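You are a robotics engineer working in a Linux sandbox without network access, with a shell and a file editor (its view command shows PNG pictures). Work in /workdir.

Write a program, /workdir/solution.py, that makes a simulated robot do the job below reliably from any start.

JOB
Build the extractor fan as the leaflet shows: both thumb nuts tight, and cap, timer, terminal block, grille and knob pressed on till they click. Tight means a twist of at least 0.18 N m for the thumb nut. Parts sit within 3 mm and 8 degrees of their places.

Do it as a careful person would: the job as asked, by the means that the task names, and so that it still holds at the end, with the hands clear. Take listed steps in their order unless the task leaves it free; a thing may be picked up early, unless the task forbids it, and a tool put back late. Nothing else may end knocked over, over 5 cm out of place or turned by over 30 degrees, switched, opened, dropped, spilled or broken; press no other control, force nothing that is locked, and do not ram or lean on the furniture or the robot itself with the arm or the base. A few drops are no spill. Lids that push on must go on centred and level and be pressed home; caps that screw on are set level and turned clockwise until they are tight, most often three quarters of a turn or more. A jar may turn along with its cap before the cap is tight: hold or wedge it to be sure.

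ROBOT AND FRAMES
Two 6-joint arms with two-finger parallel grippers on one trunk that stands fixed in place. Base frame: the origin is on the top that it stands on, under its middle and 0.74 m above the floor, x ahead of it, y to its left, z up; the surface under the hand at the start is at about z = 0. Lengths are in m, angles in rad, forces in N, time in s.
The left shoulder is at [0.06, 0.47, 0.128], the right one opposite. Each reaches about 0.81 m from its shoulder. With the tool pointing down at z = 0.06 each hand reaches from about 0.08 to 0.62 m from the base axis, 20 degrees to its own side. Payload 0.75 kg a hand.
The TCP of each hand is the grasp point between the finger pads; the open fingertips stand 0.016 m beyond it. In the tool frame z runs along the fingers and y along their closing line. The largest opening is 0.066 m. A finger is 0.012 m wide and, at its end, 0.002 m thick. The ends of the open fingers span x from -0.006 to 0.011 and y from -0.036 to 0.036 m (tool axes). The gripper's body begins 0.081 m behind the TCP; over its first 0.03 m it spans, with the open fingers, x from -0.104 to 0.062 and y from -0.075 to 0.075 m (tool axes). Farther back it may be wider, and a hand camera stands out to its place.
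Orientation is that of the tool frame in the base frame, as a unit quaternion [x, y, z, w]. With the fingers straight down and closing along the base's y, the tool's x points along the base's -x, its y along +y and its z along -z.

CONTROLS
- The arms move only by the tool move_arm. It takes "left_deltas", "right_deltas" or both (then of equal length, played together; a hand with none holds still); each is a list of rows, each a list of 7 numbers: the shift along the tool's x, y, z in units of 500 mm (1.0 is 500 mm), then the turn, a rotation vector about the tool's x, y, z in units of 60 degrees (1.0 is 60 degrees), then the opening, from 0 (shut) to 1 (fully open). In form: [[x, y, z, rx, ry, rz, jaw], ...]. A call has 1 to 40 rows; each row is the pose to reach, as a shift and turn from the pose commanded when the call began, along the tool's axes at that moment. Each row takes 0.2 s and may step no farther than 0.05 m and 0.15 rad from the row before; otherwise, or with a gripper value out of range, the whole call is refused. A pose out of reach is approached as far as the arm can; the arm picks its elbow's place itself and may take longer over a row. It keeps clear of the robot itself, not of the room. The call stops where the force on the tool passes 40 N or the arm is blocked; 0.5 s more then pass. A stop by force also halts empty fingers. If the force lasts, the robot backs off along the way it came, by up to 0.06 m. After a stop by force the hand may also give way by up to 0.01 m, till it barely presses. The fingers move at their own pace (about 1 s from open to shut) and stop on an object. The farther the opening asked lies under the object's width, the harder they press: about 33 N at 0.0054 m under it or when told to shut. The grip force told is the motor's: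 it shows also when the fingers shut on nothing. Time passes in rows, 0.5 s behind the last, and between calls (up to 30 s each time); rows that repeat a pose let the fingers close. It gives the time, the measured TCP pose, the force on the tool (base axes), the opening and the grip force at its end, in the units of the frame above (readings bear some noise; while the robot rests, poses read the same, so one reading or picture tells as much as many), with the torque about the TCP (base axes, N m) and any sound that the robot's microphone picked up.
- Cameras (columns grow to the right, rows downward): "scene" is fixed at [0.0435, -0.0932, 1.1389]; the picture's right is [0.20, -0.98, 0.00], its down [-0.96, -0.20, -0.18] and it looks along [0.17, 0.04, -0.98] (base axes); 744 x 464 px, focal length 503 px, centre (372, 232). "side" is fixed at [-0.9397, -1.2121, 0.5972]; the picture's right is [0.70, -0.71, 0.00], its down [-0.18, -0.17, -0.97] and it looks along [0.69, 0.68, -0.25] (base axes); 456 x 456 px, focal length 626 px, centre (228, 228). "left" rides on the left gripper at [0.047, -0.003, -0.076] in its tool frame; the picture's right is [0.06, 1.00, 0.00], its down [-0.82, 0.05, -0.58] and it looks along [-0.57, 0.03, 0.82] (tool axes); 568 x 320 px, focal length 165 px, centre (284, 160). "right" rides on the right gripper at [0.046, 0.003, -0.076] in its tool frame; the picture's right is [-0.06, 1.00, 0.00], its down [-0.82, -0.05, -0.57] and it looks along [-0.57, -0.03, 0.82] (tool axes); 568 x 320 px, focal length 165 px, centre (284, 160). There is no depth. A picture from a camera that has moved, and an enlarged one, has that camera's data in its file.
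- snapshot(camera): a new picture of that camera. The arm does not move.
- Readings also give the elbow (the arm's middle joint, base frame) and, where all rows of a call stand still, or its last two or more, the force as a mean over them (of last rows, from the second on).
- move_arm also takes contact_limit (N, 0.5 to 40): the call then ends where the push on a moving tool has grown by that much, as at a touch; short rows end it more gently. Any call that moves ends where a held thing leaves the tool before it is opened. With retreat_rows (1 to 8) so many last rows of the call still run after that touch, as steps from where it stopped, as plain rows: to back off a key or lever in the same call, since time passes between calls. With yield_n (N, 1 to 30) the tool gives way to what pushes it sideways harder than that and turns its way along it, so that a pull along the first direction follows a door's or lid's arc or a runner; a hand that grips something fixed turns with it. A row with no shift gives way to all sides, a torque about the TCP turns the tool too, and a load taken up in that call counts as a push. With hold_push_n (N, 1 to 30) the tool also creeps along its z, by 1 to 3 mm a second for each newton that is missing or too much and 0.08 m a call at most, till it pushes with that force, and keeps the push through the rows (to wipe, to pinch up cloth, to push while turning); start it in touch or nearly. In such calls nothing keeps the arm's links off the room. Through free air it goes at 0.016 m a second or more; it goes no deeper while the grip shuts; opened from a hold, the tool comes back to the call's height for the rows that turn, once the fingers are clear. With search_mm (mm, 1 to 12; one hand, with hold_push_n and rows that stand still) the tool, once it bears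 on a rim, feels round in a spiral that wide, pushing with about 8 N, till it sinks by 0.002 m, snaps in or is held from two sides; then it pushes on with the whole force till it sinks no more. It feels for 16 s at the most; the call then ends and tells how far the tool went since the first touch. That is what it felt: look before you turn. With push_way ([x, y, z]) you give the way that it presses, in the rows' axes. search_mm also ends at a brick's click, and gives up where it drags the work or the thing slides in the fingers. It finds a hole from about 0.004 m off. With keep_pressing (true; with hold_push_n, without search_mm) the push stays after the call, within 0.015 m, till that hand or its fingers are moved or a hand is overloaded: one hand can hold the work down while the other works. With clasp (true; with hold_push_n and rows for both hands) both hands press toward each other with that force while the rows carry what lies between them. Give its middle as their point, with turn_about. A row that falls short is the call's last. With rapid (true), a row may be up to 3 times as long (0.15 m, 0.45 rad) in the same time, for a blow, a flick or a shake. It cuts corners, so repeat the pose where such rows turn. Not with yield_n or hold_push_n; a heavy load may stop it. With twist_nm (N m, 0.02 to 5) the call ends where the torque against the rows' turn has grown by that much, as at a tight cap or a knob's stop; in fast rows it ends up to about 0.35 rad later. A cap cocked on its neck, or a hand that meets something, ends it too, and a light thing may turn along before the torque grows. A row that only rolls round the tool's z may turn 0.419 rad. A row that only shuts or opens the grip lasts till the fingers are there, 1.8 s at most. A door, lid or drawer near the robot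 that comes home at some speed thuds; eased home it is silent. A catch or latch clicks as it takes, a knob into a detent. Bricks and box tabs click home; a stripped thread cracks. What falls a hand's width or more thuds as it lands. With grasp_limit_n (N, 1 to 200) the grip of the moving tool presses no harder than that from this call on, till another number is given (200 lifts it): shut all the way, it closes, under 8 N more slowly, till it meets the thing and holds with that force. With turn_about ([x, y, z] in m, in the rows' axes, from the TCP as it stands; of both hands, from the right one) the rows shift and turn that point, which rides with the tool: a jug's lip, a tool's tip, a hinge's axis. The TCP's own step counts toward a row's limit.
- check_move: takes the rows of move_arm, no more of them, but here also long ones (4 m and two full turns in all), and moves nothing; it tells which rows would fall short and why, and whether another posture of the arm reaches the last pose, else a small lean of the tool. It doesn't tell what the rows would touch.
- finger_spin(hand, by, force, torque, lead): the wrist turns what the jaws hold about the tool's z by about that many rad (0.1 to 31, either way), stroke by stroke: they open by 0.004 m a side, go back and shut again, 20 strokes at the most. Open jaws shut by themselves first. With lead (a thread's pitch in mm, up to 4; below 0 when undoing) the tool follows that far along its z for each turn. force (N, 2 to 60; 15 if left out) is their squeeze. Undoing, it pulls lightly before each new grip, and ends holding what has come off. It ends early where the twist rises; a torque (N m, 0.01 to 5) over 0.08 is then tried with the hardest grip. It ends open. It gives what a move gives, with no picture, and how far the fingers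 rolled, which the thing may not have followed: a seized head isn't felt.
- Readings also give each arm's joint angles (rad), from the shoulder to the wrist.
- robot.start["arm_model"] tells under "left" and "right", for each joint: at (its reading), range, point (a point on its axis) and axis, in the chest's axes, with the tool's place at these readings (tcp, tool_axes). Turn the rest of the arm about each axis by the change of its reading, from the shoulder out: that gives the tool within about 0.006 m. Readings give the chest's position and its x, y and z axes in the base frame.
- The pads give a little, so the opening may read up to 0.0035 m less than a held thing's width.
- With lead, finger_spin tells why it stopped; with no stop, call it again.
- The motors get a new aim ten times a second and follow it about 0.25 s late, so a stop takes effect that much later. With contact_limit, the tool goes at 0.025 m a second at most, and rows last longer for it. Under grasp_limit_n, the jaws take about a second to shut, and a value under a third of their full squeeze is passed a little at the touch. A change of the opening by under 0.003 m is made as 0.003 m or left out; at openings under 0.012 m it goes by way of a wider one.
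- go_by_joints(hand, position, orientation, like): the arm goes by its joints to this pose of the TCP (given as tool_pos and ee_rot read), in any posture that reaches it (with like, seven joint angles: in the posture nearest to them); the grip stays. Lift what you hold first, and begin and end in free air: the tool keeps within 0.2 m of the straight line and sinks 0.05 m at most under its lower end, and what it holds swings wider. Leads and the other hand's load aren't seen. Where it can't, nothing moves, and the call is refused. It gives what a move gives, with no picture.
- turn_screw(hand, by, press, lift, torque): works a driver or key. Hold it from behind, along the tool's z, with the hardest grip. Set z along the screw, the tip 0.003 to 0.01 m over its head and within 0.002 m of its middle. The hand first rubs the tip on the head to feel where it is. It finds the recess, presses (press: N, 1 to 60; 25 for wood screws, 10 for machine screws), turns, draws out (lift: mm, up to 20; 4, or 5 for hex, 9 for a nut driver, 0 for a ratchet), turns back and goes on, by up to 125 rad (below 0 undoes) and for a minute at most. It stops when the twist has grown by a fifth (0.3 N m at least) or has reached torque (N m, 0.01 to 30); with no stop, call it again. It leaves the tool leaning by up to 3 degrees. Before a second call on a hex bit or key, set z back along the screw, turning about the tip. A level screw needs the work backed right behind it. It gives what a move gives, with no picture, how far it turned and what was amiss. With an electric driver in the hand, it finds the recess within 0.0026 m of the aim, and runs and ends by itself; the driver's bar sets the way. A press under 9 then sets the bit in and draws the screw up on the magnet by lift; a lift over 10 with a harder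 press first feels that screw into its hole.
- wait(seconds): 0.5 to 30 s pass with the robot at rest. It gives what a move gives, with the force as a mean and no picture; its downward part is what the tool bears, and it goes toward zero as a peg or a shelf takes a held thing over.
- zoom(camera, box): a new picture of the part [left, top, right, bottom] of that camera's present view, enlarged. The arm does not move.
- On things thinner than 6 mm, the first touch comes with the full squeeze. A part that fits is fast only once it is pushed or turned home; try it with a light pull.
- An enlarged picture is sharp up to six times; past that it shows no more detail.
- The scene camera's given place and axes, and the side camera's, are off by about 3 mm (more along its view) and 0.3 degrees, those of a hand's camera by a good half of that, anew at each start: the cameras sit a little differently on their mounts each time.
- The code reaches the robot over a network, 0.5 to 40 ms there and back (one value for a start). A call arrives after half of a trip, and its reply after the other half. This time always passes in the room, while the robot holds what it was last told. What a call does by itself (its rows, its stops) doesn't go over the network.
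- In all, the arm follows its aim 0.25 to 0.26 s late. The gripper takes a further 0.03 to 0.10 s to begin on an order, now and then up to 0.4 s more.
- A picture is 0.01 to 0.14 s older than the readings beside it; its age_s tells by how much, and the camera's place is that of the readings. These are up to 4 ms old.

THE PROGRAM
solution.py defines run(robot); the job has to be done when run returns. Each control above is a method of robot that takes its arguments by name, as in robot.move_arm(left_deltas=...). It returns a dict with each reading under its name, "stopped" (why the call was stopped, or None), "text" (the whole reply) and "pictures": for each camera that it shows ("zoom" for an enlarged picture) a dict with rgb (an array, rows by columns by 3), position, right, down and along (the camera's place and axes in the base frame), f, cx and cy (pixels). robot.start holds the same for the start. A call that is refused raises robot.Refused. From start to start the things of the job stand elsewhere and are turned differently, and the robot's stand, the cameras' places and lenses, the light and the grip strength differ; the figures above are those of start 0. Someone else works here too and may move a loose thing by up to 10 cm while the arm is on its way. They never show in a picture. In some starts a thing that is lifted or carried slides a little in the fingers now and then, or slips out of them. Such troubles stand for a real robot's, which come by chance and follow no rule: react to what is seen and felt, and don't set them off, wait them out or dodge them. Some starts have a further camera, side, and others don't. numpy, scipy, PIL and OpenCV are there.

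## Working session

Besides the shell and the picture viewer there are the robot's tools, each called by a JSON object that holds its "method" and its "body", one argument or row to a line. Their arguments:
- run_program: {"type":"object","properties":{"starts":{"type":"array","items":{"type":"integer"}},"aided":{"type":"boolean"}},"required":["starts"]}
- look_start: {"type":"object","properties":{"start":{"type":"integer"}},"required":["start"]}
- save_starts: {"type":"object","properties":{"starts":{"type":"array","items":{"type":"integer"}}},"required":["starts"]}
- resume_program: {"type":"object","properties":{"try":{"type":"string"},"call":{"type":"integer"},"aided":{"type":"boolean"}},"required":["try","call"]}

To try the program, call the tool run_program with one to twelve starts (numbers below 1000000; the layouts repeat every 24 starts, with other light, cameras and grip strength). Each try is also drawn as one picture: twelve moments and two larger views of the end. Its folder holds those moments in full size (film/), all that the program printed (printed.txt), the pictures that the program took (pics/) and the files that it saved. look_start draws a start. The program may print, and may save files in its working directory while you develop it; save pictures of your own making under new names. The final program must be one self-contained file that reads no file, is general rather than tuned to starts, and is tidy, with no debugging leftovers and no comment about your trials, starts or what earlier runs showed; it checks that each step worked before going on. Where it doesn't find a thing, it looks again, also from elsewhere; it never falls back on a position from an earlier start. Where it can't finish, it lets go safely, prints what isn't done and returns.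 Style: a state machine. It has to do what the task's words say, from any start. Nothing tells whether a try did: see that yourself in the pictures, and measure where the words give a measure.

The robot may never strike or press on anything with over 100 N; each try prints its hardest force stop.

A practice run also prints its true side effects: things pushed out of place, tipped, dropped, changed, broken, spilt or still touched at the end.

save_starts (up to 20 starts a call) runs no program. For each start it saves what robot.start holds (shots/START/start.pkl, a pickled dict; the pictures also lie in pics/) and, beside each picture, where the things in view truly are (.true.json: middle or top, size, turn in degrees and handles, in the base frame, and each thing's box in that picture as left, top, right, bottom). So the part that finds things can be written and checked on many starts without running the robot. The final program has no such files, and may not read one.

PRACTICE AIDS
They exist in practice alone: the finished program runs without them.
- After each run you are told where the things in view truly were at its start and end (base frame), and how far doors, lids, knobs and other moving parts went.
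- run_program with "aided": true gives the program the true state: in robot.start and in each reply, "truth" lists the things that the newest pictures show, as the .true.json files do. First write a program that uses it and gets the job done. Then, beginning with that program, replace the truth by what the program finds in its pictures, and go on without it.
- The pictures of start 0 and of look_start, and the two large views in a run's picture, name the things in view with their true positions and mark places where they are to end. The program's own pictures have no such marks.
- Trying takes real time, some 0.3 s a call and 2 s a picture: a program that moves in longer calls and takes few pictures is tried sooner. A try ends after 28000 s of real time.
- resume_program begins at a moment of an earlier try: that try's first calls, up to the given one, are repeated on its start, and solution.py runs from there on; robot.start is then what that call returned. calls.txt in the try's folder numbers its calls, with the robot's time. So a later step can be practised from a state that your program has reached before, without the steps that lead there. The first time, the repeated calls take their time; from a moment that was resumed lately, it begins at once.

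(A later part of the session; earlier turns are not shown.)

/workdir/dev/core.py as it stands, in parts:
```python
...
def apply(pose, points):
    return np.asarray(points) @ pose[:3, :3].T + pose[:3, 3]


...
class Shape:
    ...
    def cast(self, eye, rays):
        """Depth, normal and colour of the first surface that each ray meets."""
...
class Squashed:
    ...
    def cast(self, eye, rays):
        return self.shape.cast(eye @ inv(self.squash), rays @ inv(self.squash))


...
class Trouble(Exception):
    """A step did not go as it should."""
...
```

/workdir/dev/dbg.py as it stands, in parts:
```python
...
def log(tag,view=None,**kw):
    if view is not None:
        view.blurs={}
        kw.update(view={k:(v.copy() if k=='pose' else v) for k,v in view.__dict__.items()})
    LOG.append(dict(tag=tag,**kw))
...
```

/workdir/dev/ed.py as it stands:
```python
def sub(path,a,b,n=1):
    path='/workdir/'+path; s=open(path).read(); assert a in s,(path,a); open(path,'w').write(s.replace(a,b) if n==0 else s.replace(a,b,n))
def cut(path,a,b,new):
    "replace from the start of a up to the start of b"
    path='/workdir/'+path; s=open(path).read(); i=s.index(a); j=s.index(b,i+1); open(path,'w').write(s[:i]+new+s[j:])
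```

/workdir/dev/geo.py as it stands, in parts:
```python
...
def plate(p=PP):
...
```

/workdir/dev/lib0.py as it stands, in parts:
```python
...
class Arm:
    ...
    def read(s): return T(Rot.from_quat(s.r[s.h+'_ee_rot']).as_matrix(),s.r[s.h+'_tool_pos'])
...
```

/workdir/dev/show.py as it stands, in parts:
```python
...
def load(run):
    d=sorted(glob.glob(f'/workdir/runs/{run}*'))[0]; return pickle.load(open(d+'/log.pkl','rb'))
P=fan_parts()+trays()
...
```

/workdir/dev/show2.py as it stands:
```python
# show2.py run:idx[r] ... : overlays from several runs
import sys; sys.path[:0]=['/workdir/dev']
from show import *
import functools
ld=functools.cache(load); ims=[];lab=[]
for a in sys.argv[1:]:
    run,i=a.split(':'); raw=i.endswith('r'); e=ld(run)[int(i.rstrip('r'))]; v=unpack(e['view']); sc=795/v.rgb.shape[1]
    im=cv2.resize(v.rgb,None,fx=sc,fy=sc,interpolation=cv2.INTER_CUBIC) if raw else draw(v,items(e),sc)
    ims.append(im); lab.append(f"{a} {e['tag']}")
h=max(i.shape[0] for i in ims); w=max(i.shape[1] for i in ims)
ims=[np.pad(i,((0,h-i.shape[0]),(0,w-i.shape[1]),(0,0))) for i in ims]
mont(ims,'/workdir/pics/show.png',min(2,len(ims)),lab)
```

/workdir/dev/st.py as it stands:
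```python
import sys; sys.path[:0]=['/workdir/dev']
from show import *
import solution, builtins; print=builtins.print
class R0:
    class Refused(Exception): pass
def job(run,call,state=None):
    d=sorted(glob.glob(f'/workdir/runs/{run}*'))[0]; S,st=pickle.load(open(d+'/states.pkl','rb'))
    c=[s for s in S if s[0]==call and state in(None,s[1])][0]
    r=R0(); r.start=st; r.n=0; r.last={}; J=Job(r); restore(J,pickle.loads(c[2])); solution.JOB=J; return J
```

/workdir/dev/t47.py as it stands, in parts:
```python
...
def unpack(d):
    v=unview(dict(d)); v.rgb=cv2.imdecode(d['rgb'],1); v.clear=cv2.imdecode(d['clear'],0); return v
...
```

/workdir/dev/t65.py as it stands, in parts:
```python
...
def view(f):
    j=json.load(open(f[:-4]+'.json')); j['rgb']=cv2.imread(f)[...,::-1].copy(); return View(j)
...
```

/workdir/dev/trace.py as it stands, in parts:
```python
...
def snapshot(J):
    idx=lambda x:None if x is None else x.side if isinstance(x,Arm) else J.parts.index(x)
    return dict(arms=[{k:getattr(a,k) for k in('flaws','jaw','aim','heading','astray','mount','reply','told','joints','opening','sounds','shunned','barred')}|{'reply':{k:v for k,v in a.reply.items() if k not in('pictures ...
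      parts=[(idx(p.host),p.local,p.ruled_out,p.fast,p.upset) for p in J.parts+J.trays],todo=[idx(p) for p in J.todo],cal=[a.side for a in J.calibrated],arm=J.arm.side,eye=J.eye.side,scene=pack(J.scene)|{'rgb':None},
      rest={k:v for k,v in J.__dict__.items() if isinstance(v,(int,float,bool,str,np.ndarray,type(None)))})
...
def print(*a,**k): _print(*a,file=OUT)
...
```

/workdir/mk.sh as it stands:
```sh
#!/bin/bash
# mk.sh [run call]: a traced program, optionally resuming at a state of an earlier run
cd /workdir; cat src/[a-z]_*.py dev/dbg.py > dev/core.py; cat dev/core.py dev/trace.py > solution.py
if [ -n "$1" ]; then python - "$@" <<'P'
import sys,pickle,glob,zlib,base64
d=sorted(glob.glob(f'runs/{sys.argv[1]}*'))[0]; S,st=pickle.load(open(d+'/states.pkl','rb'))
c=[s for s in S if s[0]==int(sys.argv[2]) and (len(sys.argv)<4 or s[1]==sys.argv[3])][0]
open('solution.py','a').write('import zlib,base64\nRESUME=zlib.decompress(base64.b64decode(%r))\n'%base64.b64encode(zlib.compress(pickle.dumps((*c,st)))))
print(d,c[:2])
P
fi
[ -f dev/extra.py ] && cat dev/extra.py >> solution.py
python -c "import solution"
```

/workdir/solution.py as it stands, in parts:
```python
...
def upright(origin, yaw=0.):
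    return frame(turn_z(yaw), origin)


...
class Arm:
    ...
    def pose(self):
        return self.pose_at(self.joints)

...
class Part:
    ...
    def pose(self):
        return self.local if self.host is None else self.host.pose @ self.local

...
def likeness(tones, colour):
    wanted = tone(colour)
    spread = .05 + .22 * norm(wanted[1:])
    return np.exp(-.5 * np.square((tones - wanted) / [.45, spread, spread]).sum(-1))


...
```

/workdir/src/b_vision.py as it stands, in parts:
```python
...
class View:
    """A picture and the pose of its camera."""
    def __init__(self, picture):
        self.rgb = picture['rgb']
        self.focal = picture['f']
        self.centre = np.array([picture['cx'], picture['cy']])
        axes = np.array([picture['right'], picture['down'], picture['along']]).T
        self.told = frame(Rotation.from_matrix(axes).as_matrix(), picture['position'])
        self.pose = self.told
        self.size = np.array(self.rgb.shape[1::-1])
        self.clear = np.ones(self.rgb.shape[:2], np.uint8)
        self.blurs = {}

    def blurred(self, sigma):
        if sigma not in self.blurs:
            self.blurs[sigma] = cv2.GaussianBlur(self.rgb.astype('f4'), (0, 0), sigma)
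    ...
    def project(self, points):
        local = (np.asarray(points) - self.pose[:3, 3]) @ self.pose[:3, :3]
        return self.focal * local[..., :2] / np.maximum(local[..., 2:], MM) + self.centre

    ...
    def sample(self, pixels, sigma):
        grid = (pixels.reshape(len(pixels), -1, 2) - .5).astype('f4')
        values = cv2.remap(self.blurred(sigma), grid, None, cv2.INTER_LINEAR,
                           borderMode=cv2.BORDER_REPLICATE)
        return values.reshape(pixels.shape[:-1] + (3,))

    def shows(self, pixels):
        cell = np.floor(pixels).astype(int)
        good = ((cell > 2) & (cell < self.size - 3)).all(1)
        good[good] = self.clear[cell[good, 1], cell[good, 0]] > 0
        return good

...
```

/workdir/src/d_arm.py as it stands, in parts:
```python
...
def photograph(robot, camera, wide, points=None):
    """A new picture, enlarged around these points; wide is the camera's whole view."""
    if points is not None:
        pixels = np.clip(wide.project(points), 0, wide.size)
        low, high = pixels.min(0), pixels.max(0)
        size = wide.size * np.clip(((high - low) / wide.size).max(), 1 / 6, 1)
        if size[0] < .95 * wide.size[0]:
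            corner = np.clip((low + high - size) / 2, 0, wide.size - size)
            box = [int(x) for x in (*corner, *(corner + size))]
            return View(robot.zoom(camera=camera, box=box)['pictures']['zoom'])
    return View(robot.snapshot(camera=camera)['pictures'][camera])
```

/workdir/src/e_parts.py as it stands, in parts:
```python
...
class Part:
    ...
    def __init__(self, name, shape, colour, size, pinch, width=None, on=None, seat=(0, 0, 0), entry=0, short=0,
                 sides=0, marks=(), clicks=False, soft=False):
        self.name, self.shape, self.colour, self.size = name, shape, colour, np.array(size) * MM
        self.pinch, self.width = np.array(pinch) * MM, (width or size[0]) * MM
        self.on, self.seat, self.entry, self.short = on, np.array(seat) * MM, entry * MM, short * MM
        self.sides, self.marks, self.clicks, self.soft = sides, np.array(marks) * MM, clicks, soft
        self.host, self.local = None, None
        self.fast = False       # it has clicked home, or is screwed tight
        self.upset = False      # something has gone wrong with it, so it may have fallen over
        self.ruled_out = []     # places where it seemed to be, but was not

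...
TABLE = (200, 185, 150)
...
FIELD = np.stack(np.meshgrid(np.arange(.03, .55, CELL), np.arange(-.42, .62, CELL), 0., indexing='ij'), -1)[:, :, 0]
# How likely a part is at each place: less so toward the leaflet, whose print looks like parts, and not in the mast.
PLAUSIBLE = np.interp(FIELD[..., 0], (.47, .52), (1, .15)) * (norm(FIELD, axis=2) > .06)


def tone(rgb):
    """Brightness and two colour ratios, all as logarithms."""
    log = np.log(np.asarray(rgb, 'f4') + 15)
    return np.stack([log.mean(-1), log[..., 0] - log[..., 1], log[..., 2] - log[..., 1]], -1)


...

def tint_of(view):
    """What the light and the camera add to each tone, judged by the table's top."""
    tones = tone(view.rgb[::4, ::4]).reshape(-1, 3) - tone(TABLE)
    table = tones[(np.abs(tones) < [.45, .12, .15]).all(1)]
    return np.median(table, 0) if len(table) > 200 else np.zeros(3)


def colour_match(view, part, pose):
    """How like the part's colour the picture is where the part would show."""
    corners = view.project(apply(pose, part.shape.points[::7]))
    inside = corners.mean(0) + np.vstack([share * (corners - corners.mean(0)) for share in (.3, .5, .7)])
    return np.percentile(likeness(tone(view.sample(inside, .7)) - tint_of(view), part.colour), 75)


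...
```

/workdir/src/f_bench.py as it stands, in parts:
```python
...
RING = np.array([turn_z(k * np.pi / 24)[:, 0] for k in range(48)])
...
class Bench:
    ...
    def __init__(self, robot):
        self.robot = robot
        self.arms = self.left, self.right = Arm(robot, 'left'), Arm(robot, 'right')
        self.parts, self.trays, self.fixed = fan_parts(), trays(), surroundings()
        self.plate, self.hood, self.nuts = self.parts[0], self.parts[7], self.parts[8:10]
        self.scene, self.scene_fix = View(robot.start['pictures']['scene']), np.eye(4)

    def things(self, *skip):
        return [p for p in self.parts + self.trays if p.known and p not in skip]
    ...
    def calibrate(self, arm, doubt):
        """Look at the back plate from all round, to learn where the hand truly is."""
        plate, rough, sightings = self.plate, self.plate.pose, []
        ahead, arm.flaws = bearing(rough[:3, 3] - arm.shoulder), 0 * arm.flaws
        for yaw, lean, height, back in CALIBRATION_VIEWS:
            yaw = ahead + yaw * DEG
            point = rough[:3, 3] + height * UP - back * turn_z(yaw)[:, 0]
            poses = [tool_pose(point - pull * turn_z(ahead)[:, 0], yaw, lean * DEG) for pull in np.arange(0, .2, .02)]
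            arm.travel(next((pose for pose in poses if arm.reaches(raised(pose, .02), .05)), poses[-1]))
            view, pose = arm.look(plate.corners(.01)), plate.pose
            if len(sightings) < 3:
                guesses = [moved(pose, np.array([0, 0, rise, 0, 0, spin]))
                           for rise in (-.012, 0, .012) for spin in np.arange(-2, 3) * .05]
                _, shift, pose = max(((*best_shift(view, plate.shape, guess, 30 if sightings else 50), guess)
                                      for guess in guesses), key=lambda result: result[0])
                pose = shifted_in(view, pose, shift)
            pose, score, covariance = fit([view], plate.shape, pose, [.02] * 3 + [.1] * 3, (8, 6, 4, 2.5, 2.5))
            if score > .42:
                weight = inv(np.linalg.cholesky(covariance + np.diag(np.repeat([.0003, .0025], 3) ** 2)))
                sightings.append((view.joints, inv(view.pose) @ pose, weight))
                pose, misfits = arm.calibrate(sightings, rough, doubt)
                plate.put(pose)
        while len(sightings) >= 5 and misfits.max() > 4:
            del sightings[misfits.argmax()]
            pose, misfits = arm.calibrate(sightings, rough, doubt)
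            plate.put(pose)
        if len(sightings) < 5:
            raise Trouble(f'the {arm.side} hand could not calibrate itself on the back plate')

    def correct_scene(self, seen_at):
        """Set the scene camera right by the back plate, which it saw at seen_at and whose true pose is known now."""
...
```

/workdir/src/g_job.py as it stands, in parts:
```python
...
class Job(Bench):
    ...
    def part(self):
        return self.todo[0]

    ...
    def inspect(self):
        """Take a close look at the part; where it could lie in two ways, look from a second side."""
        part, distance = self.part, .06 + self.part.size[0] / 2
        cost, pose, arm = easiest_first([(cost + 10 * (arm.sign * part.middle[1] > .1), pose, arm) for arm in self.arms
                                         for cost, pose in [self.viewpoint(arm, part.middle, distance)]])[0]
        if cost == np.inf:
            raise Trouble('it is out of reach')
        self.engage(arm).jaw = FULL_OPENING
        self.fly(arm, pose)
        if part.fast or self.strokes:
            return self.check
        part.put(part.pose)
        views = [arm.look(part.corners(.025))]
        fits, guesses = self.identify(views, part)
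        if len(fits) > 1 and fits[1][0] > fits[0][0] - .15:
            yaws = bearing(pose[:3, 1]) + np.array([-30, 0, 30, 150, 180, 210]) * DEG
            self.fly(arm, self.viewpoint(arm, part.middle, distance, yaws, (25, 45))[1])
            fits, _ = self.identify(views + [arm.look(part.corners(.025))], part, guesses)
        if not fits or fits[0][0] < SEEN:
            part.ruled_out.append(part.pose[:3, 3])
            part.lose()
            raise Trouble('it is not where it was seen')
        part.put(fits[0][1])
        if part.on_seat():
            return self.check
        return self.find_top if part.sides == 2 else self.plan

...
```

```bash
cd /workdir && cp -r src dev/src_final1 && python - <<'P'
import sys; sys.path[:0]=['dev']
from ed import sub
sub('src/b_vision.py',"""        self.blurs = {}

    def blurred""","""        self.blurs = {}
        self.cast = np.zeros(3)     # what its camera is known to add to each tone

    def blurred""")
sub('src/e_parts.py','''def tint_of(view):
    """What the light and the camera add to each tone, judged by the table's top."""
    tones = tone(view.rgb[::4, ::4]).reshape(-1, 3) - tone(TABLE)
    table = tones[(np.abs(tones) < [.45, .12, .15]).all(1)]
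    return np.median(table, 0) if len(table) > 200 else np.zeros(3)
''','''def cast_of(views, points):
    """A camera's colour cast, judged at these points, most of which lie on the bare table."""
    colours = [view.sample(pixels, .7)[view.shows(pixels)] for view in views for pixels in [view.project(points)]]
    return np.median(tone(np.vstack([TABLE, *colours])), 0) - tone(TABLE)


def tint_of(view):
    """What the light and the camera add to each tone in this picture, judged by the table's top if it shows."""
    tones = tone(view.rgb[::4, ::4]).reshape(-1, 3) - tone(TABLE)
    table = tones[(np.abs(tones - view.cast) < [.45, .12, .15]).all(1)]
    return np.median(table, 0) if len(table) > 200 else view.cast
''')
sub('src/e_parts.py','''# How likely a part is at each place: less so toward the leaflet, whose print looks like parts, and not in the mast.
PLAUSIBLE = np.interp(FIELD[..., 0], (.47, .52), (1, .15)) * (norm(FIELD, axis=2) > .06)
''','''# How likely a part is at each place: less so toward the leaflet, whose print looks like parts, and not at all
# within the robot's mast or feet.
PLAUSIBLE = (np.interp(FIELD[..., 0], (.47, .52), (1, .15)) * (norm(FIELD, axis=2) > .06)
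             * (norm(np.abs(FIELD) - [.06, .47, 0], axis=2) > .115))
''')
sub('src/d_arm.py','''    if points is not None:
        pixels = np.clip(wide.project(points), 0, wide.size)''','''    box = None
    if points is not None:
        pixels = np.clip(wide.project(points), 0, wide.size)''')
sub('src/d_arm.py','''            return View(robot.zoom(camera=camera, box=box)['pictures']['zoom'])
    return View(robot.snapshot(camera=camera)['pictures'][camera])
''','''    view = View(robot.zoom(camera=camera, box=box)['pictures']['zoom'] if box else
                robot.snapshot(camera=camera)['pictures'][camera])
    view.cast = wide.cast
    return view
''')
sub('src/f_bench.py','''        self.scene, self.scene_fix = View(robot.start['pictures']['scene']), np.eye(4)
''','''        self.scene, self.scene_fix = View(robot.start['pictures']['scene']), np.eye(4)
        self.scene.cast = cast_of([self.scene], FIELD[::4, ::4].reshape(-1, 3))
''')
P
grep -n "def unview" -A6 dev/*.py | head -20; cat dev/show.py; sed -n 1,12p dev/dbg.py
```

```text
dev/core.py:1955:def unview(d):
dev/core.py-1956-    v=View.__new__(View); v.__dict__.update(d); v.blurs={}; return v
dev/core.py-1957-def mm(c): return (np.asarray(c)*[1e3,1e3,1e3,57.3,57.3,57.3][:len(c)]).round(1)
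dev/core.py-1958-def draw(view,items,scale=1.5,others=()):
dev/core.py-1959-    im=cv2.resize(view.rgb,None,fx=scale,fy=scale,interpolation=cv2.INTER_CUBIC)
dev/core.py-1960-    m=cv2.resize(view.clear,None,fx=scale,fy=scale)==0; im[m]=im[m]//2+np.array([40,0,0],np.uint8)
dev/core.py-1961-    for shape,M in items:
--
dev/dbg.py:11:def unview(d):
dev/dbg.py-12-    v=View.__new__(View); v.__dict__.update(d); v.blurs={}; return v
dev/dbg.py-13-def mm(c): return (np.asarray(c)*[1e3,1e3,1e3,57.3,57.3,57.3][:len(c)]).round(1)
dev/dbg.py-14-def draw(view,items,scale=1.5,others=()):
dev/dbg.py-15-    im=cv2.resize(view.rgb,None,fx=scale,fy=scale,interpolation=cv2.INTER_CUBIC)
dev/dbg.py-16-    m=cv2.resize(view.clear,None,fx=scale,fy=scale)==0; im[m]=im[m]//2+np.array([40,0,0],np.uint8)
dev/dbg.py-17-    for shape,M in items:
# show.py run idx... : overlay pictures of log entries -> pics/show.png
import sys,glob,pickle
sys.path[:0]=['/workdir','/workdir/dev']
from solution import *
from mont import mont
def load(run):
    d=sorted(glob.glob(f'/workdir/runs/{run}*'))[0]; return pickle.load(open(d+'/log.pkl','rb'))
P=fan_parts()+trays()
def items(e):
    if e['tag']=='stock': return [(p.shape,w[1]) for p,w in zip(P,e['world']) if w[1] is not None]
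    if e['tag']=='cal': return [(P[0].shape,e['M'])]
    return [(next(p for p in P if p.name==e['tag']).shape,e['M'])]
if __name__=='__main__':
    L=load(sys.argv[1]); ims=[];lab=[]
    raw='-r' in sys.argv; idx=[int(a) for a in sys.argv[2:] if a[0]!='-']
    for i in idx:
        e=L[i]; v=unpack(e['view']); sc=1.4 if len(idx)*(1+raw)>1 else 2
        if raw: ims.append(cv2.resize(v.rgb,None,fx=sc,fy=sc,interpolation=cv2.INTER_CUBIC)); lab.append(f"{i} {e['tag']}")
        ims.append(draw(v,items(e),sc)); lab.append(f"{i} {e['tag']}")
    mont(ims,'/workdir/pics/show.png',min(2,len(ims)),lab)
# ---- development helpers
import pickle,time
np.set_printoptions(precision=4,suppress=True,linewidth=200)
LOG=[]
def log(tag,view=None,**kw):
    if view is not None:
        view.blurs={}
        kw.update(view={k:(v.copy() if k=='pose' else v) for k,v in view.__dict__.items()})
    LOG.append(dict(tag=tag,**kw))
def save(): pickle.dump(LOG,open('log.pkl','wb'))
def unview(d):
    v=View.__new__(View); v.__dict__.update(d); v.blurs={}; return v
```

```bash
cd /workdir && python - <<'P'
import sys; sys.path[:0]=['dev']
from ed import sub
sub('src/f_bench.py',"plate, rough, sightings = self.plate, self.plate.pose, []","plate, rough, sightings, views = self.plate, self.plate.pose, [], []")
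sub('src/f_bench.py',"""                sightings.append((view.joints, inv(view.pose) @ pose, weight))
""","""                sightings.append((view.joints, inv(view.pose) @ pose, weight))
                views.append(view)
""")
sub('src/f_bench.py',"""            raise Trouble(f'the {arm.side} hand could not calibrate itself on the back plate')
""","""            raise Trouble(f'the {arm.side} hand could not calibrate itself on the back plate')
        arm.wide.cast = cast_of(views, apply(plate.pose, (norm(plate.size[:2]) / 2 + .012) * RING))
""")
sub('src/f_bench.py','''"""Look at the back plate from all round, to learn where the hand truly is."""''','''"""Look at the back plate from all round, to learn where the hand truly is and how its camera sees colours."""''')
sub('dev/dbg.py',"v=View.__new__(View); v.__dict__.update(d)","v=View.__new__(View); v.cast=np.zeros(3); v.__dict__.update(d)")
P
./mk.sh; cat > dev/t66.py <<'P'
import sys; sys.path[:0]=['/workdir/dev']
from st import *
import os
C=[];M=[]
for d in sorted(glob.glob('/workdir/runs/0[345]*')):
    if not os.path.exists(d+'/log.pkl') or int(d.split('/')[-1][:3])<38: continue
    L=pickle.load(open(d+'/log.pkl','rb')); cast={}
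    for side in('left','right'):
        E=[e for e in L if e['tag']=='cal' and e['side']==side]
        if not E: continue
        V=[unpack(e['view']) for e in E]; pts=apply(E[-1]['M'],.14*RING)
        cast[side]=cast_of(V,pts); n=sum(v.shows(v.project(pts)).sum() for v in V); C.append([*cast[side],n,side=='right'])
    if len(cast)<2: continue
    for e in L:
        if 'rec' in e:
            v=unpack(e['view']); p=P[e['i']]
            # which hand: by the camera's offset in its tool frame
            side='left' if (inv(v.tool)@v.pose)[1,3]<0 else 'right'
            a=colour_match(v,p,e['M']); t0=tint_of(v); v.cast=cast[side]; b=colour_match(v,p,e['M']); M.append((d.split('/')[-1],p.name,side,a,b,t0,tint_of(v),cast[side]))
C=np.array(C); print(len(C)); 
for k in (0,1): c=C[C[:,4]==k]; print(c.mean(0),c.std(0),c.min(0),c.max(0))
pickle.dump(M,open('/tmp/M.pkl','wb'))
for n in sorted({m[1] for m in M}):
    A=np.array([m[3:5] for m in M if m[1]==n]); print(n,len(A),np.percentile(A,[0,2,10,50],0).T.round(2).tolist())
for m in M:
    if min(m[3:5])<.25: print(m[:3],np.round(m[3:5],2),*(x.round(2) for x in m[5:]))
P
time python dev/t66.py
```

```text
120
[ -0.0681   0.0015   0.0294 245.7167   0.    ] [0.0857 0.0267 0.0344 6.1647 0.    ] [ -0.272   -0.0618  -0.0507 234.       0.    ] [  0.141    0.0762   0.0939 276.       0.    ]
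[ -0.0603  -0.0041   0.0327 248.7167   1.    ] [ 0.0895  0.0288  0.0283 61.4193  0.    ] [ -0.291   -0.0726  -0.0467 234.       1.    ] [  0.1549   0.0857   0.0907 720.       1.    ]
cap 62 [[0.0, 0.72, 0.87, 0.93], [0.0, 0.71, 0.86, 0.93]]
capacitor 64 [[0.1, 0.14, 0.68, 0.89], [0.11, 0.15, 0.67, 0.88]]
filter pad 135 [[0.32, 0.45, 0.85, 0.9], [0.32, 0.44, 0.83, 0.89]]
grille 64 [[0.18, 0.23, 0.76, 0.95], [0.19, 0.24, 0.77, 0.95]]
hood 60 [[0.39, 0.4, 0.57, 0.9], [0.3, 0.35, 0.4, 0.55]]
impeller 62 [[0.75, 0.79, 0.87, 0.93], [0.75, 0.79, 0.87, 0.93]]
knob 57 [[0.47, 0.49, 0.56, 0.7], [0.5, 0.52, 0.59, 0.73]]
motor 63 [[0.66, 0.86, 0.88, 0.92], [0.66, 0.86, 0.88, 0.92]]
terminal block 154 [[0.28, 0.56, 0.67, 0.86], [0.28, 0.59, 0.68, 0.85]]
thumb nut 229 [[0.12, 0.84, 0.9, 0.95], [0.12, 0.85, 0.9, 0.95]]
timer 160 [[0.0, 0.5, 0.57, 0.75], [0.0, 0.5, 0.57, 0.75]]
('039_start64', 'thumb nut', 'left') [0.12 0.12] [0.22 0.01 0.01] [0.22 0.01 0.01] [0.14 0.04 0.01]
('039_start74', 'capacitor', 'left') [0.1  0.11] [-0.08  0.02  0.03] [-0.09  0.02  0.03] [-0.16  0.02  0.02]
('042_start82', 'grille', 'right') [0.2  0.21] [-0.2  -0.    0.03] [-0.22 -0.    0.03] [-0.23  0.    0.02]
('042_start82', 'grille', 'left') [0.18 0.19] [-0.26  0.05 -0.03] [-0.28  0.05 -0.03] [-0.18  0.05 -0.01]
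('042_start83', 'cap', 'left') [0. 0.] [-0.09 -0.   -0.01] [-0.09 -0.   -0.01] [ 0.03 -0.01  0.  ]
('044_start103', 'capacitor', 'left') [0.13 0.15] [-0.1   0.08 -0.05] [-0.13  0.08 -0.05] [-0.2   0.08 -0.05]
('044_start105', 'capacitor', 'left') [0.16 0.16] [-0.02  0.01  0.  ] [-0.02  0.01  0.  ] [0.   0.02 0.  ]
('049_start111', 'timer', 'left') [0. 0.] [-0.12  0.04 -0.06] [-0.13  0.04 -0.06] [-0.08  0.04 -0.05]
real	0m12.021s
user	0m11.194s
sys	0m0.695s
```

```bash
cd /workdir && python - <<'P'
import sys; sys.path[:0]=['dev']
from ed import sub
sub('src/e_parts.py',"    return np.median(tone(np.vstack([TABLE, *colours])), 0) - tone(TABLE)\n","    return (np.median(tone(np.vstack([TABLE, *colours])), 0) - tone(TABLE)) * [0, 1, 1]\n")
sub('dev/t66.py',"M.append((d.split('/')[-1],","M.append((d.split('/')[-1]+':%d'%[id(x) for x in L].index(id(e)),")
P
./mk.sh; python dev/t66.py
```

```text
120
[  0.       0.0015   0.0294 245.7167   0.    ] [0.     0.0267 0.0344 6.1647 0.    ] [ -0.      -0.0618  -0.0507 234.       0.    ] [ -0.       0.0762   0.0939 276.       0.    ]
[  0.      -0.0041   0.0327 248.7167   1.    ] [ 0.      0.0288  0.0283 61.4193  0.    ] [ -0.      -0.0726  -0.0467 234.       1.    ] [ -0.       0.0857   0.0907 720.       1.    ]
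cap 62 [[0.0, 0.72, 0.87, 0.93], [0.0, 0.72, 0.87, 0.93]]
capacitor 64 [[0.1, 0.14, 0.68, 0.89], [0.1, 0.14, 0.67, 0.9]]
filter pad 135 [[0.32, 0.45, 0.85, 0.9], [0.32, 0.45, 0.84, 0.9]]
grille 64 [[0.18, 0.23, 0.76, 0.95], [0.18, 0.23, 0.76, 0.95]]
hood 60 [[0.39, 0.4, 0.57, 0.9], [0.32, 0.35, 0.4, 0.55]]
impeller 62 [[0.75, 0.79, 0.87, 0.93], [0.75, 0.79, 0.87, 0.93]]
knob 57 [[0.47, 0.49, 0.56, 0.7], [0.51, 0.55, 0.58, 0.69]]
motor 63 [[0.66, 0.86, 0.88, 0.92], [0.66, 0.86, 0.88, 0.92]]
terminal block 154 [[0.28, 0.56, 0.67, 0.86], [0.29, 0.59, 0.67, 0.86]]
thumb nut 229 [[0.12, 0.84, 0.9, 0.95], [0.12, 0.84, 0.9, 0.95]]
timer 160 [[0.0, 0.5, 0.57, 0.75], [0.0, 0.5, 0.57, 0.75]]
('039_start64:164', 'thumb nut', 'left') [0.12 0.12] [0.22 0.01 0.01] [0.22 0.01 0.01] [0.   0.04 0.01]
('039_start74:81', 'capacitor', 'left') [0.1 0.1] [-0.08  0.02  0.03] [-0.08  0.02  0.03] [-0.    0.02  0.02]
('042_start82:201', 'grille', 'right') [0.2 0.2] [-0.2  -0.    0.03] [-0.2  -0.    0.03] [-0.    0.    0.02]
('042_start82:212', 'grille', 'left') [0.18 0.18] [-0.26  0.05 -0.03] [-0.26  0.05 -0.03] [-0.    0.05 -0.01]
('042_start83:44', 'cap', 'left') [0. 0.] [-0.09 -0.   -0.01] [-0.09 -0.   -0.01] [ 0.   -0.01  0.  ]
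('044_start103:76', 'capacitor', 'left') [0.13 0.13] [-0.1   0.08 -0.05] [-0.1   0.08 -0.05] [-0.    0.08 -0.05]
('044_start105:74', 'capacitor', 'left') [0.16 0.16] [-0.02  0.01  0.  ] [-0.02  0.01  0.  ] [0.   0.02 0.  ]
('049_start111:81', 'timer', 'left') [0. 0.] [-0.12  0.04 -0.06] [-0.12  0.04 -0.06] [-0.    0.04 -0.05]
```

```bash
cd /workdir && python dev/show2.py 039_start64:164 039_start74:81 042_start82:201 044_start103:76 044_start105:74 049_start111:81; python - <<'P'
import sys; sys.path[:0]=['/workdir/dev']
import pickle,numpy as np
M=pickle.load(open('/tmp/M.pkl','rb'))
for m in [m for m in M if m[1]=='hood'][:14]: print(m[:3],np.round(m[3:5],2),*(x.round(2) for x in m[5:]))
P
```

```text
('039_start62:101', 'hood', 'right') [0.63 0.5 ] [-0.08 -0.04  0.09] [-0.07 -0.04  0.11] [-0.   -0.01  0.03]
('039_start63:100', 'hood', 'right') [0.77 0.78] [0.12 0.03 0.04] [0.12 0.03 0.04] [-0.    0.05 -0.  ]
('039_start64:140', 'hood', 'right') [0.79 0.54] [ 0.06 -0.01  0.08] [ 0.07 -0.03  0.1 ] [-0.    0.    0.03]
('039_start65:107', 'hood', 'right') [0.66 0.73] [ 0.01 -0.01  0.05] [ 0.01 -0.01  0.04] [-0.    0.02 -0.03]
('039_start66:101', 'hood', 'right') [0.59 0.56] [-0.05 -0.01  0.09] [-0.05 -0.01  0.09] [-0.    0.02  0.01]
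('039_start67:115', 'hood', 'right') [0.97 0.36] [-0.32 -0.05  0.09] [-0.25 -0.09  0.16] [-0.   -0.05  0.09]
('039_start72:100', 'hood', 'right') [0.96 0.56] [-0.03 -0.01  0.06] [ 0.   -0.03  0.12] [-0.    0.    0.04]
('039_start73:99', 'hood', 'right') [0.86 0.83] [-0.11 -0.01  0.04] [-0.11 -0.01  0.04] [-0.    0.01  0.01]
('039_start74:107', 'hood', 'right') [0.9  0.41] [-0.16 -0.    0.07] [-0.13 -0.03  0.12] [-0.    0.01  0.04]
('039_start75:101', 'hood', 'right') [0.39 0.38] [-0.02  0.03  0.08] [-0.02  0.03  0.09] [0.   0.05 0.03]
('039_start76:119', 'hood', 'right') [0.99 0.94] [0.01 0.03 0.04] [0.02 0.01 0.06] [-0.    0.03  0.04]
('039_start85:132', 'hood', 'right') [0.97 0.55] [ 0.03 -0.01  0.05] [ 0.06 -0.03  0.11] [-0.    0.    0.02]
('042_start77:95', 'hood', 'right') [0.94 0.56] [ 0.09 -0.03  0.06] [ 0.12 -0.06  0.12] [-0.   -0.02  0.05]
('042_start78:106', 'hood', 'right') [0.97 0.53] [ 0.03 -0.02  0.07] [ 0.09 -0.06  0.13] [-0.   -0.03  0.08]
```

View /workdir/pics/show.png

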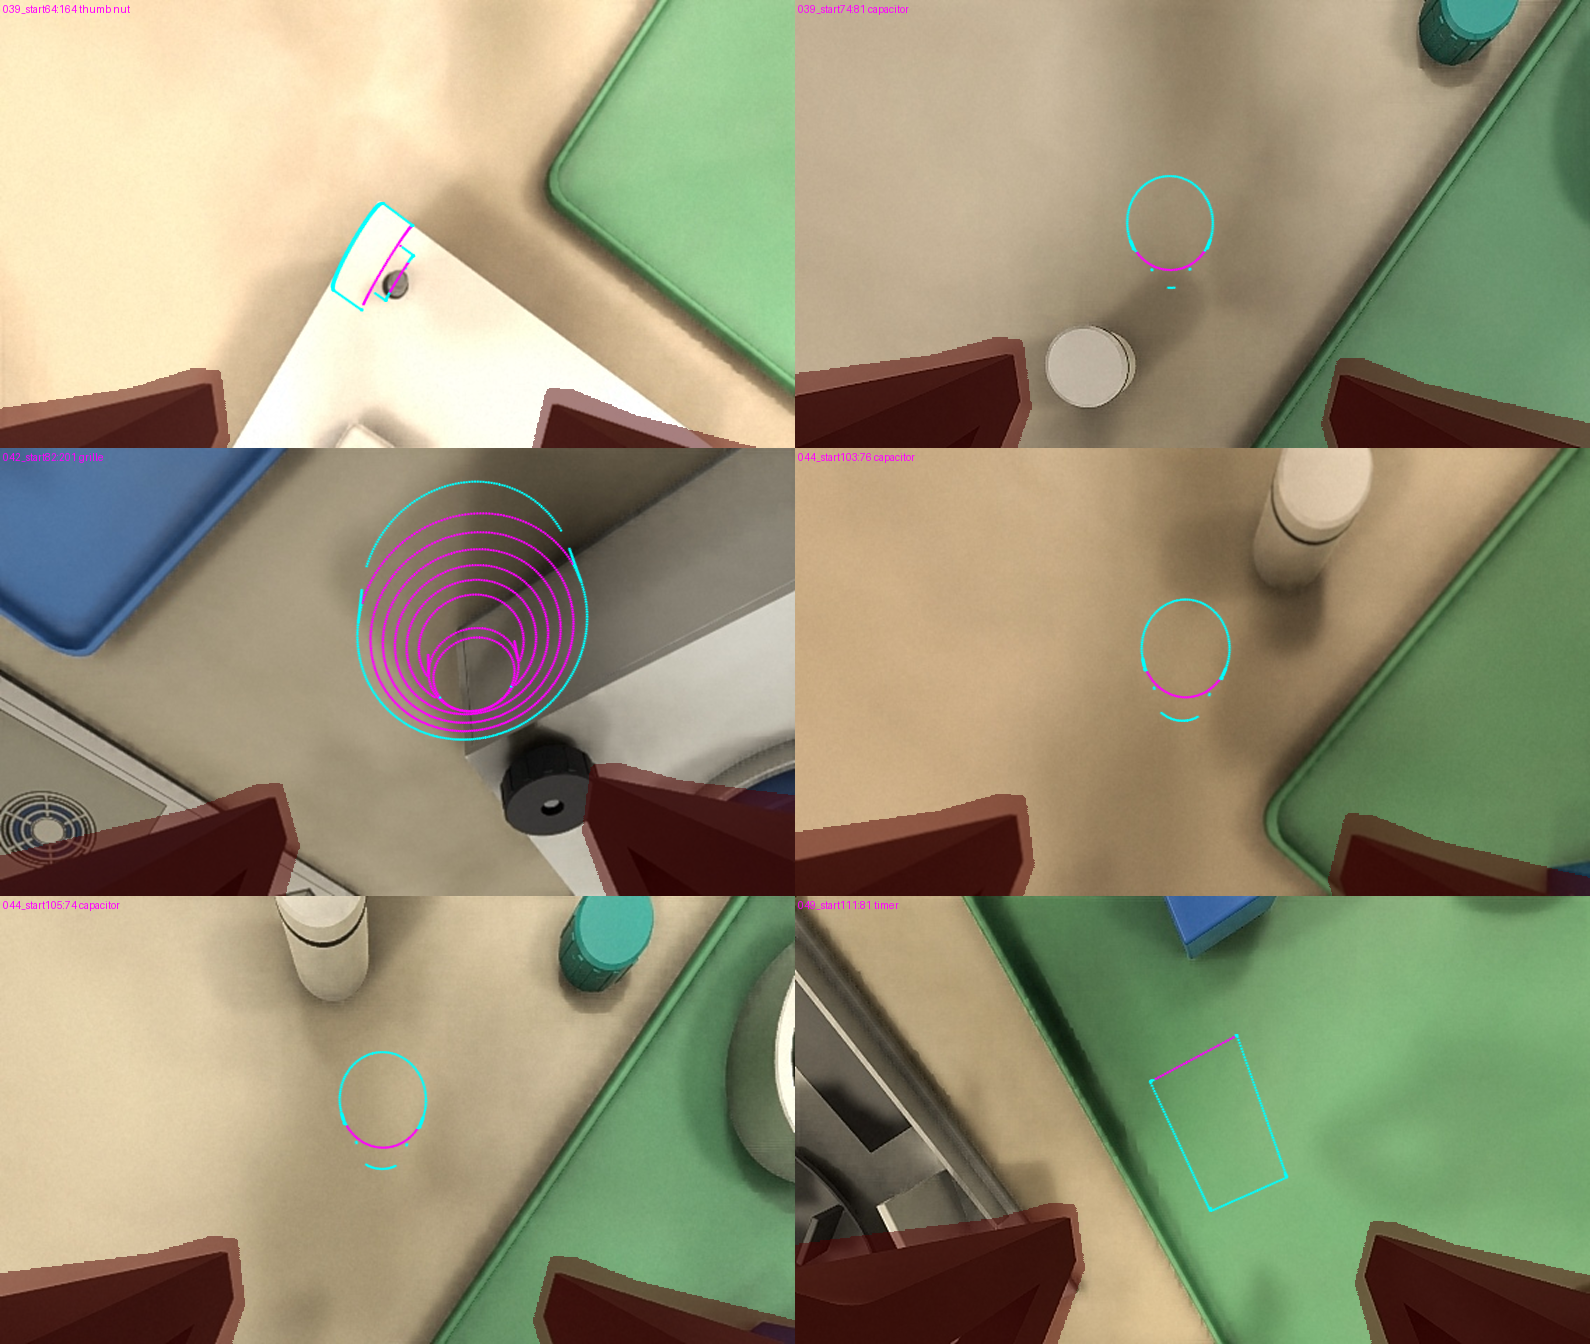

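```bash
cd /workdir && cat > /tmp/var.py <<'P'
import re
s=open('/workdir/dev/t66.py').read()
s=s.replace("import os","import os\n_t=solution.tint_of\ndef t2(v): return _t(v) if not v.cast.any() else np.r_[_t(v)[0],v.cast[1:]]\nsolution.tint_of=t2")
exec(s)
P
python /tmp/var.py | head -14; cat > dev/t67.py <<'P'
import sys,glob,json,os; sys.path[:0]=['/workdir']
from solution import *
import builtins; print=builtins.print
def view(f):
    j=json.load(open(f[:-4]+'.json')); j['rgb']=cv2.imread(f)[...,::-1].copy(); return View(j)
d='runs/051_start327/pics/'
V=[view(d+f'{n:03d}_zoom.png') for n in (64,66,69,71,74,76,79,82)]
print([v.pose[:3,3].round(2).tolist() for v in V])
c=cast_of(V,apply(upright((.282,.106,0)),.14*RING)); print(c)
for f in ('380_zoom','450_zoom','480_zoom','399_right','468_right','487_right'):
    v=view(d+f+'.png'); v.cast=c; print(f,tint_of(v))
rgb=view(d+'380_zoom.png').rgb; h,w=rgb.shape[:2]
nut=rgb[int(h*.48):int(h*.50),int(w*.47):int(w*.53)].reshape(-1,3).mean(0); v=view(d+'380_zoom.png'); v.cast=c; print(likeness(tone(nut)-tint_of(v),(75,73,68)))
s=view(d+'000_scene.png'); print(cast_of([s],FIELD[::4,::4].reshape(-1,3)),tint_of(s))
P
python dev/t67.py
```

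```text
120
[  0.       0.0015   0.0294 245.7167   0.    ] [0.     0.0267 0.0344 6.1647 0.    ] [ -0.      -0.0618  -0.0507 234.       0.    ] [ -0.       0.0762   0.0939 276.       0.    ]
[  0.      -0.0041   0.0327 248.7167   1.    ] [ 0.      0.0288  0.0283 61.4193  0.    ] [ -0.      -0.0726  -0.0467 234.       1.    ] [ -0.       0.0857   0.0907 720.       1.    ]
cap 62 [[0.0, 0.72, 0.87, 0.93], [0.0, 0.72, 0.87, 0.93]]
capacitor 64 [[0.1, 0.14, 0.68, 0.89], [0.12, 0.14, 0.68, 0.91]]
filter pad 135 [[0.32, 0.45, 0.85, 0.9], [0.34, 0.46, 0.85, 0.91]]
grille 64 [[0.18, 0.23, 0.76, 0.95], [0.12, 0.28, 0.82, 0.96]]
hood 60 [[0.39, 0.4, 0.57, 0.9], [0.54, 0.8, 0.89, 0.97]]
impeller 62 [[0.75, 0.79, 0.87, 0.93], [0.77, 0.82, 0.88, 0.93]]
knob 57 [[0.47, 0.49, 0.56, 0.7], [0.47, 0.49, 0.56, 0.67]]
motor 63 [[0.66, 0.86, 0.88, 0.92], [0.69, 0.91, 0.92, 0.94]]
terminal block 154 [[0.28, 0.56, 0.67, 0.86], [0.26, 0.59, 0.69, 0.85]]
thumb nut 229 [[0.12, 0.84, 0.9, 0.95], [0.09, 0.83, 0.91, 0.95]]
timer 160 [[0.0, 0.5, 0.57, 0.75], [0.0, 0.49, 0.55, 0.77]]
[[0.23, -0.02, 0.26], [0.29, -0.03, 0.24], [0.31, 0.03, 0.23], [0.39, -0.04, 0.2], [0.23, -0.04, 0.24], [0.13, 0.06, 0.21], [0.22, 0.06, 0.23], [0.17, -0.06, 0.19]]
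[-0.      0.1824 -0.0761]
380_zoom [-0.1157  0.1934 -0.0836]
450_zoom [-0.1724  0.1969 -0.0911]
480_zoom [-0.1468  0.1959 -0.0855]
399_right [-0.1386  0.1863 -0.0775]
468_right [-0.0487  0.1876 -0.0755]
487_right [-0.1046  0.187  -0.075 ]
0.9009512219057771
[ 0.     -0.0001  0.0218] [0.0573 0.0008 0.0249]
```

```bash
cd /workdir && python - <<'P'
import sys; sys.path[:0]=['dev']
from ed import sub
sub('src/e_parts.py','''    """What the light and the camera add to each tone in this picture, judged by the table's top if it shows."""
    tones = tone(view.rgb[::4, ::4]).reshape(-1, 3) - tone(TABLE)
    table = tones[(np.abs(tones - view.cast) < [.45, .12, .15]).all(1)]
    return np.median(table, 0) if len(table) > 200 else view.cast
''','''    """What is added to each tone of a picture: its camera's cast, and a brightness judged by the table's top."""
    tones = tone(view.rgb[::4, ::4]).reshape(-1, 3) - tone(TABLE) - view.cast
    table = tones[(np.abs(tones) < [.45, .12, .15]).all(1), 0]
    return view.cast + [np.median(table) if len(table) > 200 else 0, 0, 0]
''')
sub('src/g_job.py',"            part.ruled_out.append(part.pose[:3, 3])\n","            part.ruled_out = [*part.ruled_out[-3:], part.pose[:3, 3]]\n")
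sub('src/e_parts.py',"# places where it seemed to be, but was not","# the last few places where it seemed to be, but was not")
P
./mk.sh; cat > dev/t68.py <<'P'
import sys,glob,json,os; sys.path[:0]=['/workdir']
from solution import *
import builtins; print=builtins.print
def view(f):
    j=json.load(open(f[:-4]+'.json')); j['rgb']=cv2.imread(f)[...,::-1].copy(); return View(j)
def old(view):
    tones = tone(view.rgb[::4, ::4]).reshape(-1, 3) - tone(TABLE)
    table = tones[(np.abs(tones) < [.45, .12, .15]).all(1)]
    return np.median(table, 0) if len(table) > 200 else np.zeros(3)
D=[]
for d in sorted(glob.glob('runs/0[45]*')):
    fs=sorted(glob.glob(d+'/pics/*_zoom.png')+glob.glob(d+'/pics/*_scene.png'))
    if not fs or not fs[0].endswith('000_scene.png'): continue
    s=view(fs[0]); c=cast_of([s],FIELD[::4,::4].reshape(-1,3))
    S=[f for f in fs[1:] if json.load(open(f[:-4]+'.json'))['position'][2]>1]
    for f in S[::6]:
        v=view(f); v.cast=c; D.append(tint_of(v)-old(v))
D=np.array(D); print(len(D),D.mean(0),D.std(0),D.min(0),D.max(0))
P
python dev/t68.py
```

```text
188 [-0.0006 -0.0043  0.0033] [0.0103 0.004  0.0055] [-0.0652 -0.0179 -0.0136] [0.0184 0.006  0.0181]
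```

```bash
cd /workdir && sed -i 's/part.ruled_out\[-3:\]/part.ruled_out[-5:]/' src/g_job.py && ./mk.sh && df -h /workdir | tail -1
```

```text
/dev/vda        252G   15G   67G  18% /
```

{"method": "save_starts", "body": {
  "starts": [2000,2001,2002,2003,2004,2005,2006,2007,2008,2009,2010,2011,2012,2013,2014,2015,2016,2017,2018,2019]
}}

```text
shots/2000: start.pkl, pics/000_scene.true.json, pics/000_right.true.json, pics/000_left.true.json, pics/000_side.true.json
shots/2001: start.pkl, pics/000_scene.true.json, pics/000_right.true.json, pics/000_left.true.json, pics/000_side.true.json
shots/2002: start.pkl, pics/000_scene.true.json, pics/000_right.true.json, pics/000_left.true.json, pics/000_side.true.json
shots/2003: start.pkl, pics/000_scene.true.json, pics/000_right.true.json, pics/000_left.true.json, pics/000_side.true.json
shots/2004: start.pkl, pics/000_scene.true.json, pics/000_right.true.json, pics/000_left.true.json, pics/000_side.true.json
shots/2005: start.pkl, pics/000_scene.true.json, pics/000_right.true.json, pics/000_left.true.json, pics/000_side.true.json
shots/2006: start.pkl, pics/000_scene.true.json, pics/000_right.true.json, pics/000_left.true.json, pics/000_side.true.json
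shots/2007: start.pkl, pics/000_scene.true.json, pics/000_right.true.json, pics/000_left.true.json, pics/000_side.true.json
shots/2008: start.pkl, pics/000_scene.true.json, pics/000_right.true.json, pics/000_left.true.json, pics/000_side.true.json
shots/2009: start.pkl, pics/000_scene.true.json, pics/000_right.true.json, pics/000_left.true.json, pics/000_side.true.json
shots/2010: start.pkl, pics/000_scene.true.json, pics/000_right.true.json, pics/000_left.true.json, pics/000_side.true.json
shots/2011: start.pkl, pics/000_scene.true.json, pics/000_right.true.json, pics/000_left.true.json, pics/000_side.true.json
shots/2012: start.pkl, pics/000_scene.true.json, pics/000_right.true.json, pics/000_left.true.json, pics/000_side.true.json
shots/2013: start.pkl, pics/000_scene.true.json, pics/000_right.true.json, pics/000_left.true.json, pics/000_side.true.json
shots/2014: start.pkl, pics/000_scene.true.json, pics/000_right.true.json, pics/000_left.true.json, pics/000_side.true.json
shots/2015: start.pkl, pics/000_scene.true.json, pics/000_right.true.json, pics/000_left.true.json, pics/000_side.true.json
shots/2016: start.pkl, pics/000_scene.true.json, pics/000_right.true.json, pics/000_left.true.json, pics/000_side.true.json
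shots/2017: start.pkl, pics/000_scene.true.json, pics/000_right.true.json, pics/000_left.true.json, pics/000_side.true.json
shots/2018: start.pkl, pics/000_scene.true.json, pics/000_right.true.json, pics/000_left.true.json, pics/000_side.true.json
shots/2019: start.pkl, pics/000_scene.true.json, pics/000_right.true.json, pics/000_left.true.json, pics/000_side.true.json
```

```bash
cd /workdir && cat > dev/t69.py <<'P'
import sys,glob,json,os; sys.path[:0]=['/workdir']
import numpy as np, cv2
np.set_printoptions(precision=3,suppress=True,linewidth=200)
seen=set(); R=[]
for d in sorted(glob.glob('runs/*'))+sorted(glob.glob('shots/*')):
    s=d.split('start')[-1].split('/')[-1]
    if s in seen or not os.path.exists(d+'/pics/000_scene.png') or not os.path.exists(d+'/pics/000_right.png'): continue
    seen.add(s); r=[]
    for c in ('scene','left','right'):
        im=cv2.imread(f'{d}/pics/000_{c}.png')[...,::-1].astype('f4'); g=im.mean(-1)
        if c=='scene': ref=np.median(im[250:400,200:600].reshape(-1,3),0)
        else: ref=np.vstack([im[270:310,20:140].reshape(-1,3),im[270:310,430:550].reshape(-1,3)]).mean(0)
        l=np.log(ref+1)
        g1,g2=(cv2.GaussianBlur(g,(0,0),s_) for s_ in (.6,2))
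        grad=lambda x:np.percentile(np.hypot(*np.gradient(x)),99.5)
        noise=np.median(np.abs(g-cv2.blur(g,(3,3))))
        r.append([l.mean(),l[0]-l[1],l[2]-l[1],grad(g1)/grad(g2),noise])
    R.append((int(s),np.array(r)))
A=np.array([r for _,r in R]); print(len(R)); med=np.median(A,0); sd=1.48*np.median(np.abs(A-med),0); print(med,sd,A.min(0),A.max(0),sep='\n')
for s,r in R:
    z=(r-med)/sd
    for k in range(3):
        if np.abs(z[k]).max()>3.2: print(s,k,r[k],z[k].round(1))
P
python dev/t69.py
```

```text
146
[[ 5.078  0.079 -0.154  2.729  1.148]
 [ 2.963  0.088 -0.203  2.28   0.944]
 [ 2.915  0.112 -0.205  2.042  0.759]]
[[0.11  0.03  0.042 0.282 0.384]
 [0.192 0.038 0.056 0.379 0.356]
 [0.201 0.045 0.057 0.245 0.247]]
[[ 4.754 -0.256 -0.257  2.149  0.593]
 [ 2.55  -0.052 -0.388  1.667  0.481]
 [ 2.446 -0.021 -0.45   1.655  0.407]]
[[ 5.454  0.169 -0.033  3.383  2.222]
 [ 3.527  0.22  -0.081  3.17   1.741]
 [ 3.476  0.44  -0.074  2.537  1.593]]
8 2 [ 2.504  0.235 -0.41   2.102  0.704] [-2.   2.7 -3.6  0.2 -0.2]
17 0 [ 5.454  0.044 -0.16   2.549  1.222] [ 3.4 -1.2 -0.1 -0.6  0.2]
34 1 [ 3.024 -0.052 -0.092  1.771  0.963] [ 0.3 -3.7  2.  -1.3  0.1]
29 1 [ 2.696 -0.037 -0.081  2.114  0.593] [-1.4 -3.3  2.2 -0.4 -1. ]
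54 2 [ 3.025  0.169 -0.168  2.401  1.593] [0.5 1.3 0.6 1.5 3.4]
61 0 [ 4.754 -0.256 -0.154  3.17   1.259] [ -3.  -11.2   0.    1.6   0.3]
63 0 [ 4.895 -0.021 -0.223  3.383  2.222] [-1.7 -3.3 -1.6  2.3  2.8]
101 0 [ 4.905 -0.114 -0.184  2.975  0.852] [-1.6 -6.4 -0.7  0.9 -0.8]
102 0 [ 4.9   -0.049 -0.181  2.711  1.333] [-1.6 -4.3 -0.6 -0.1  0.5]
103 1 [ 2.55   0.22  -0.388  1.934  0.852] [-2.1  3.4 -3.3 -0.9 -0.3]
327 2 [ 2.708  0.44  -0.45   1.979  0.852] [-1.   7.3 -4.3 -0.3  0.4]
2005 2 [ 3.016  0.101 -0.219  2.537  1.593] [ 0.5 -0.2 -0.2  2.   3.4]
2014 2 [ 2.7    0.277 -0.441  2.042  0.704] [-1.1  3.7 -4.2 -0.  -0.2]
```

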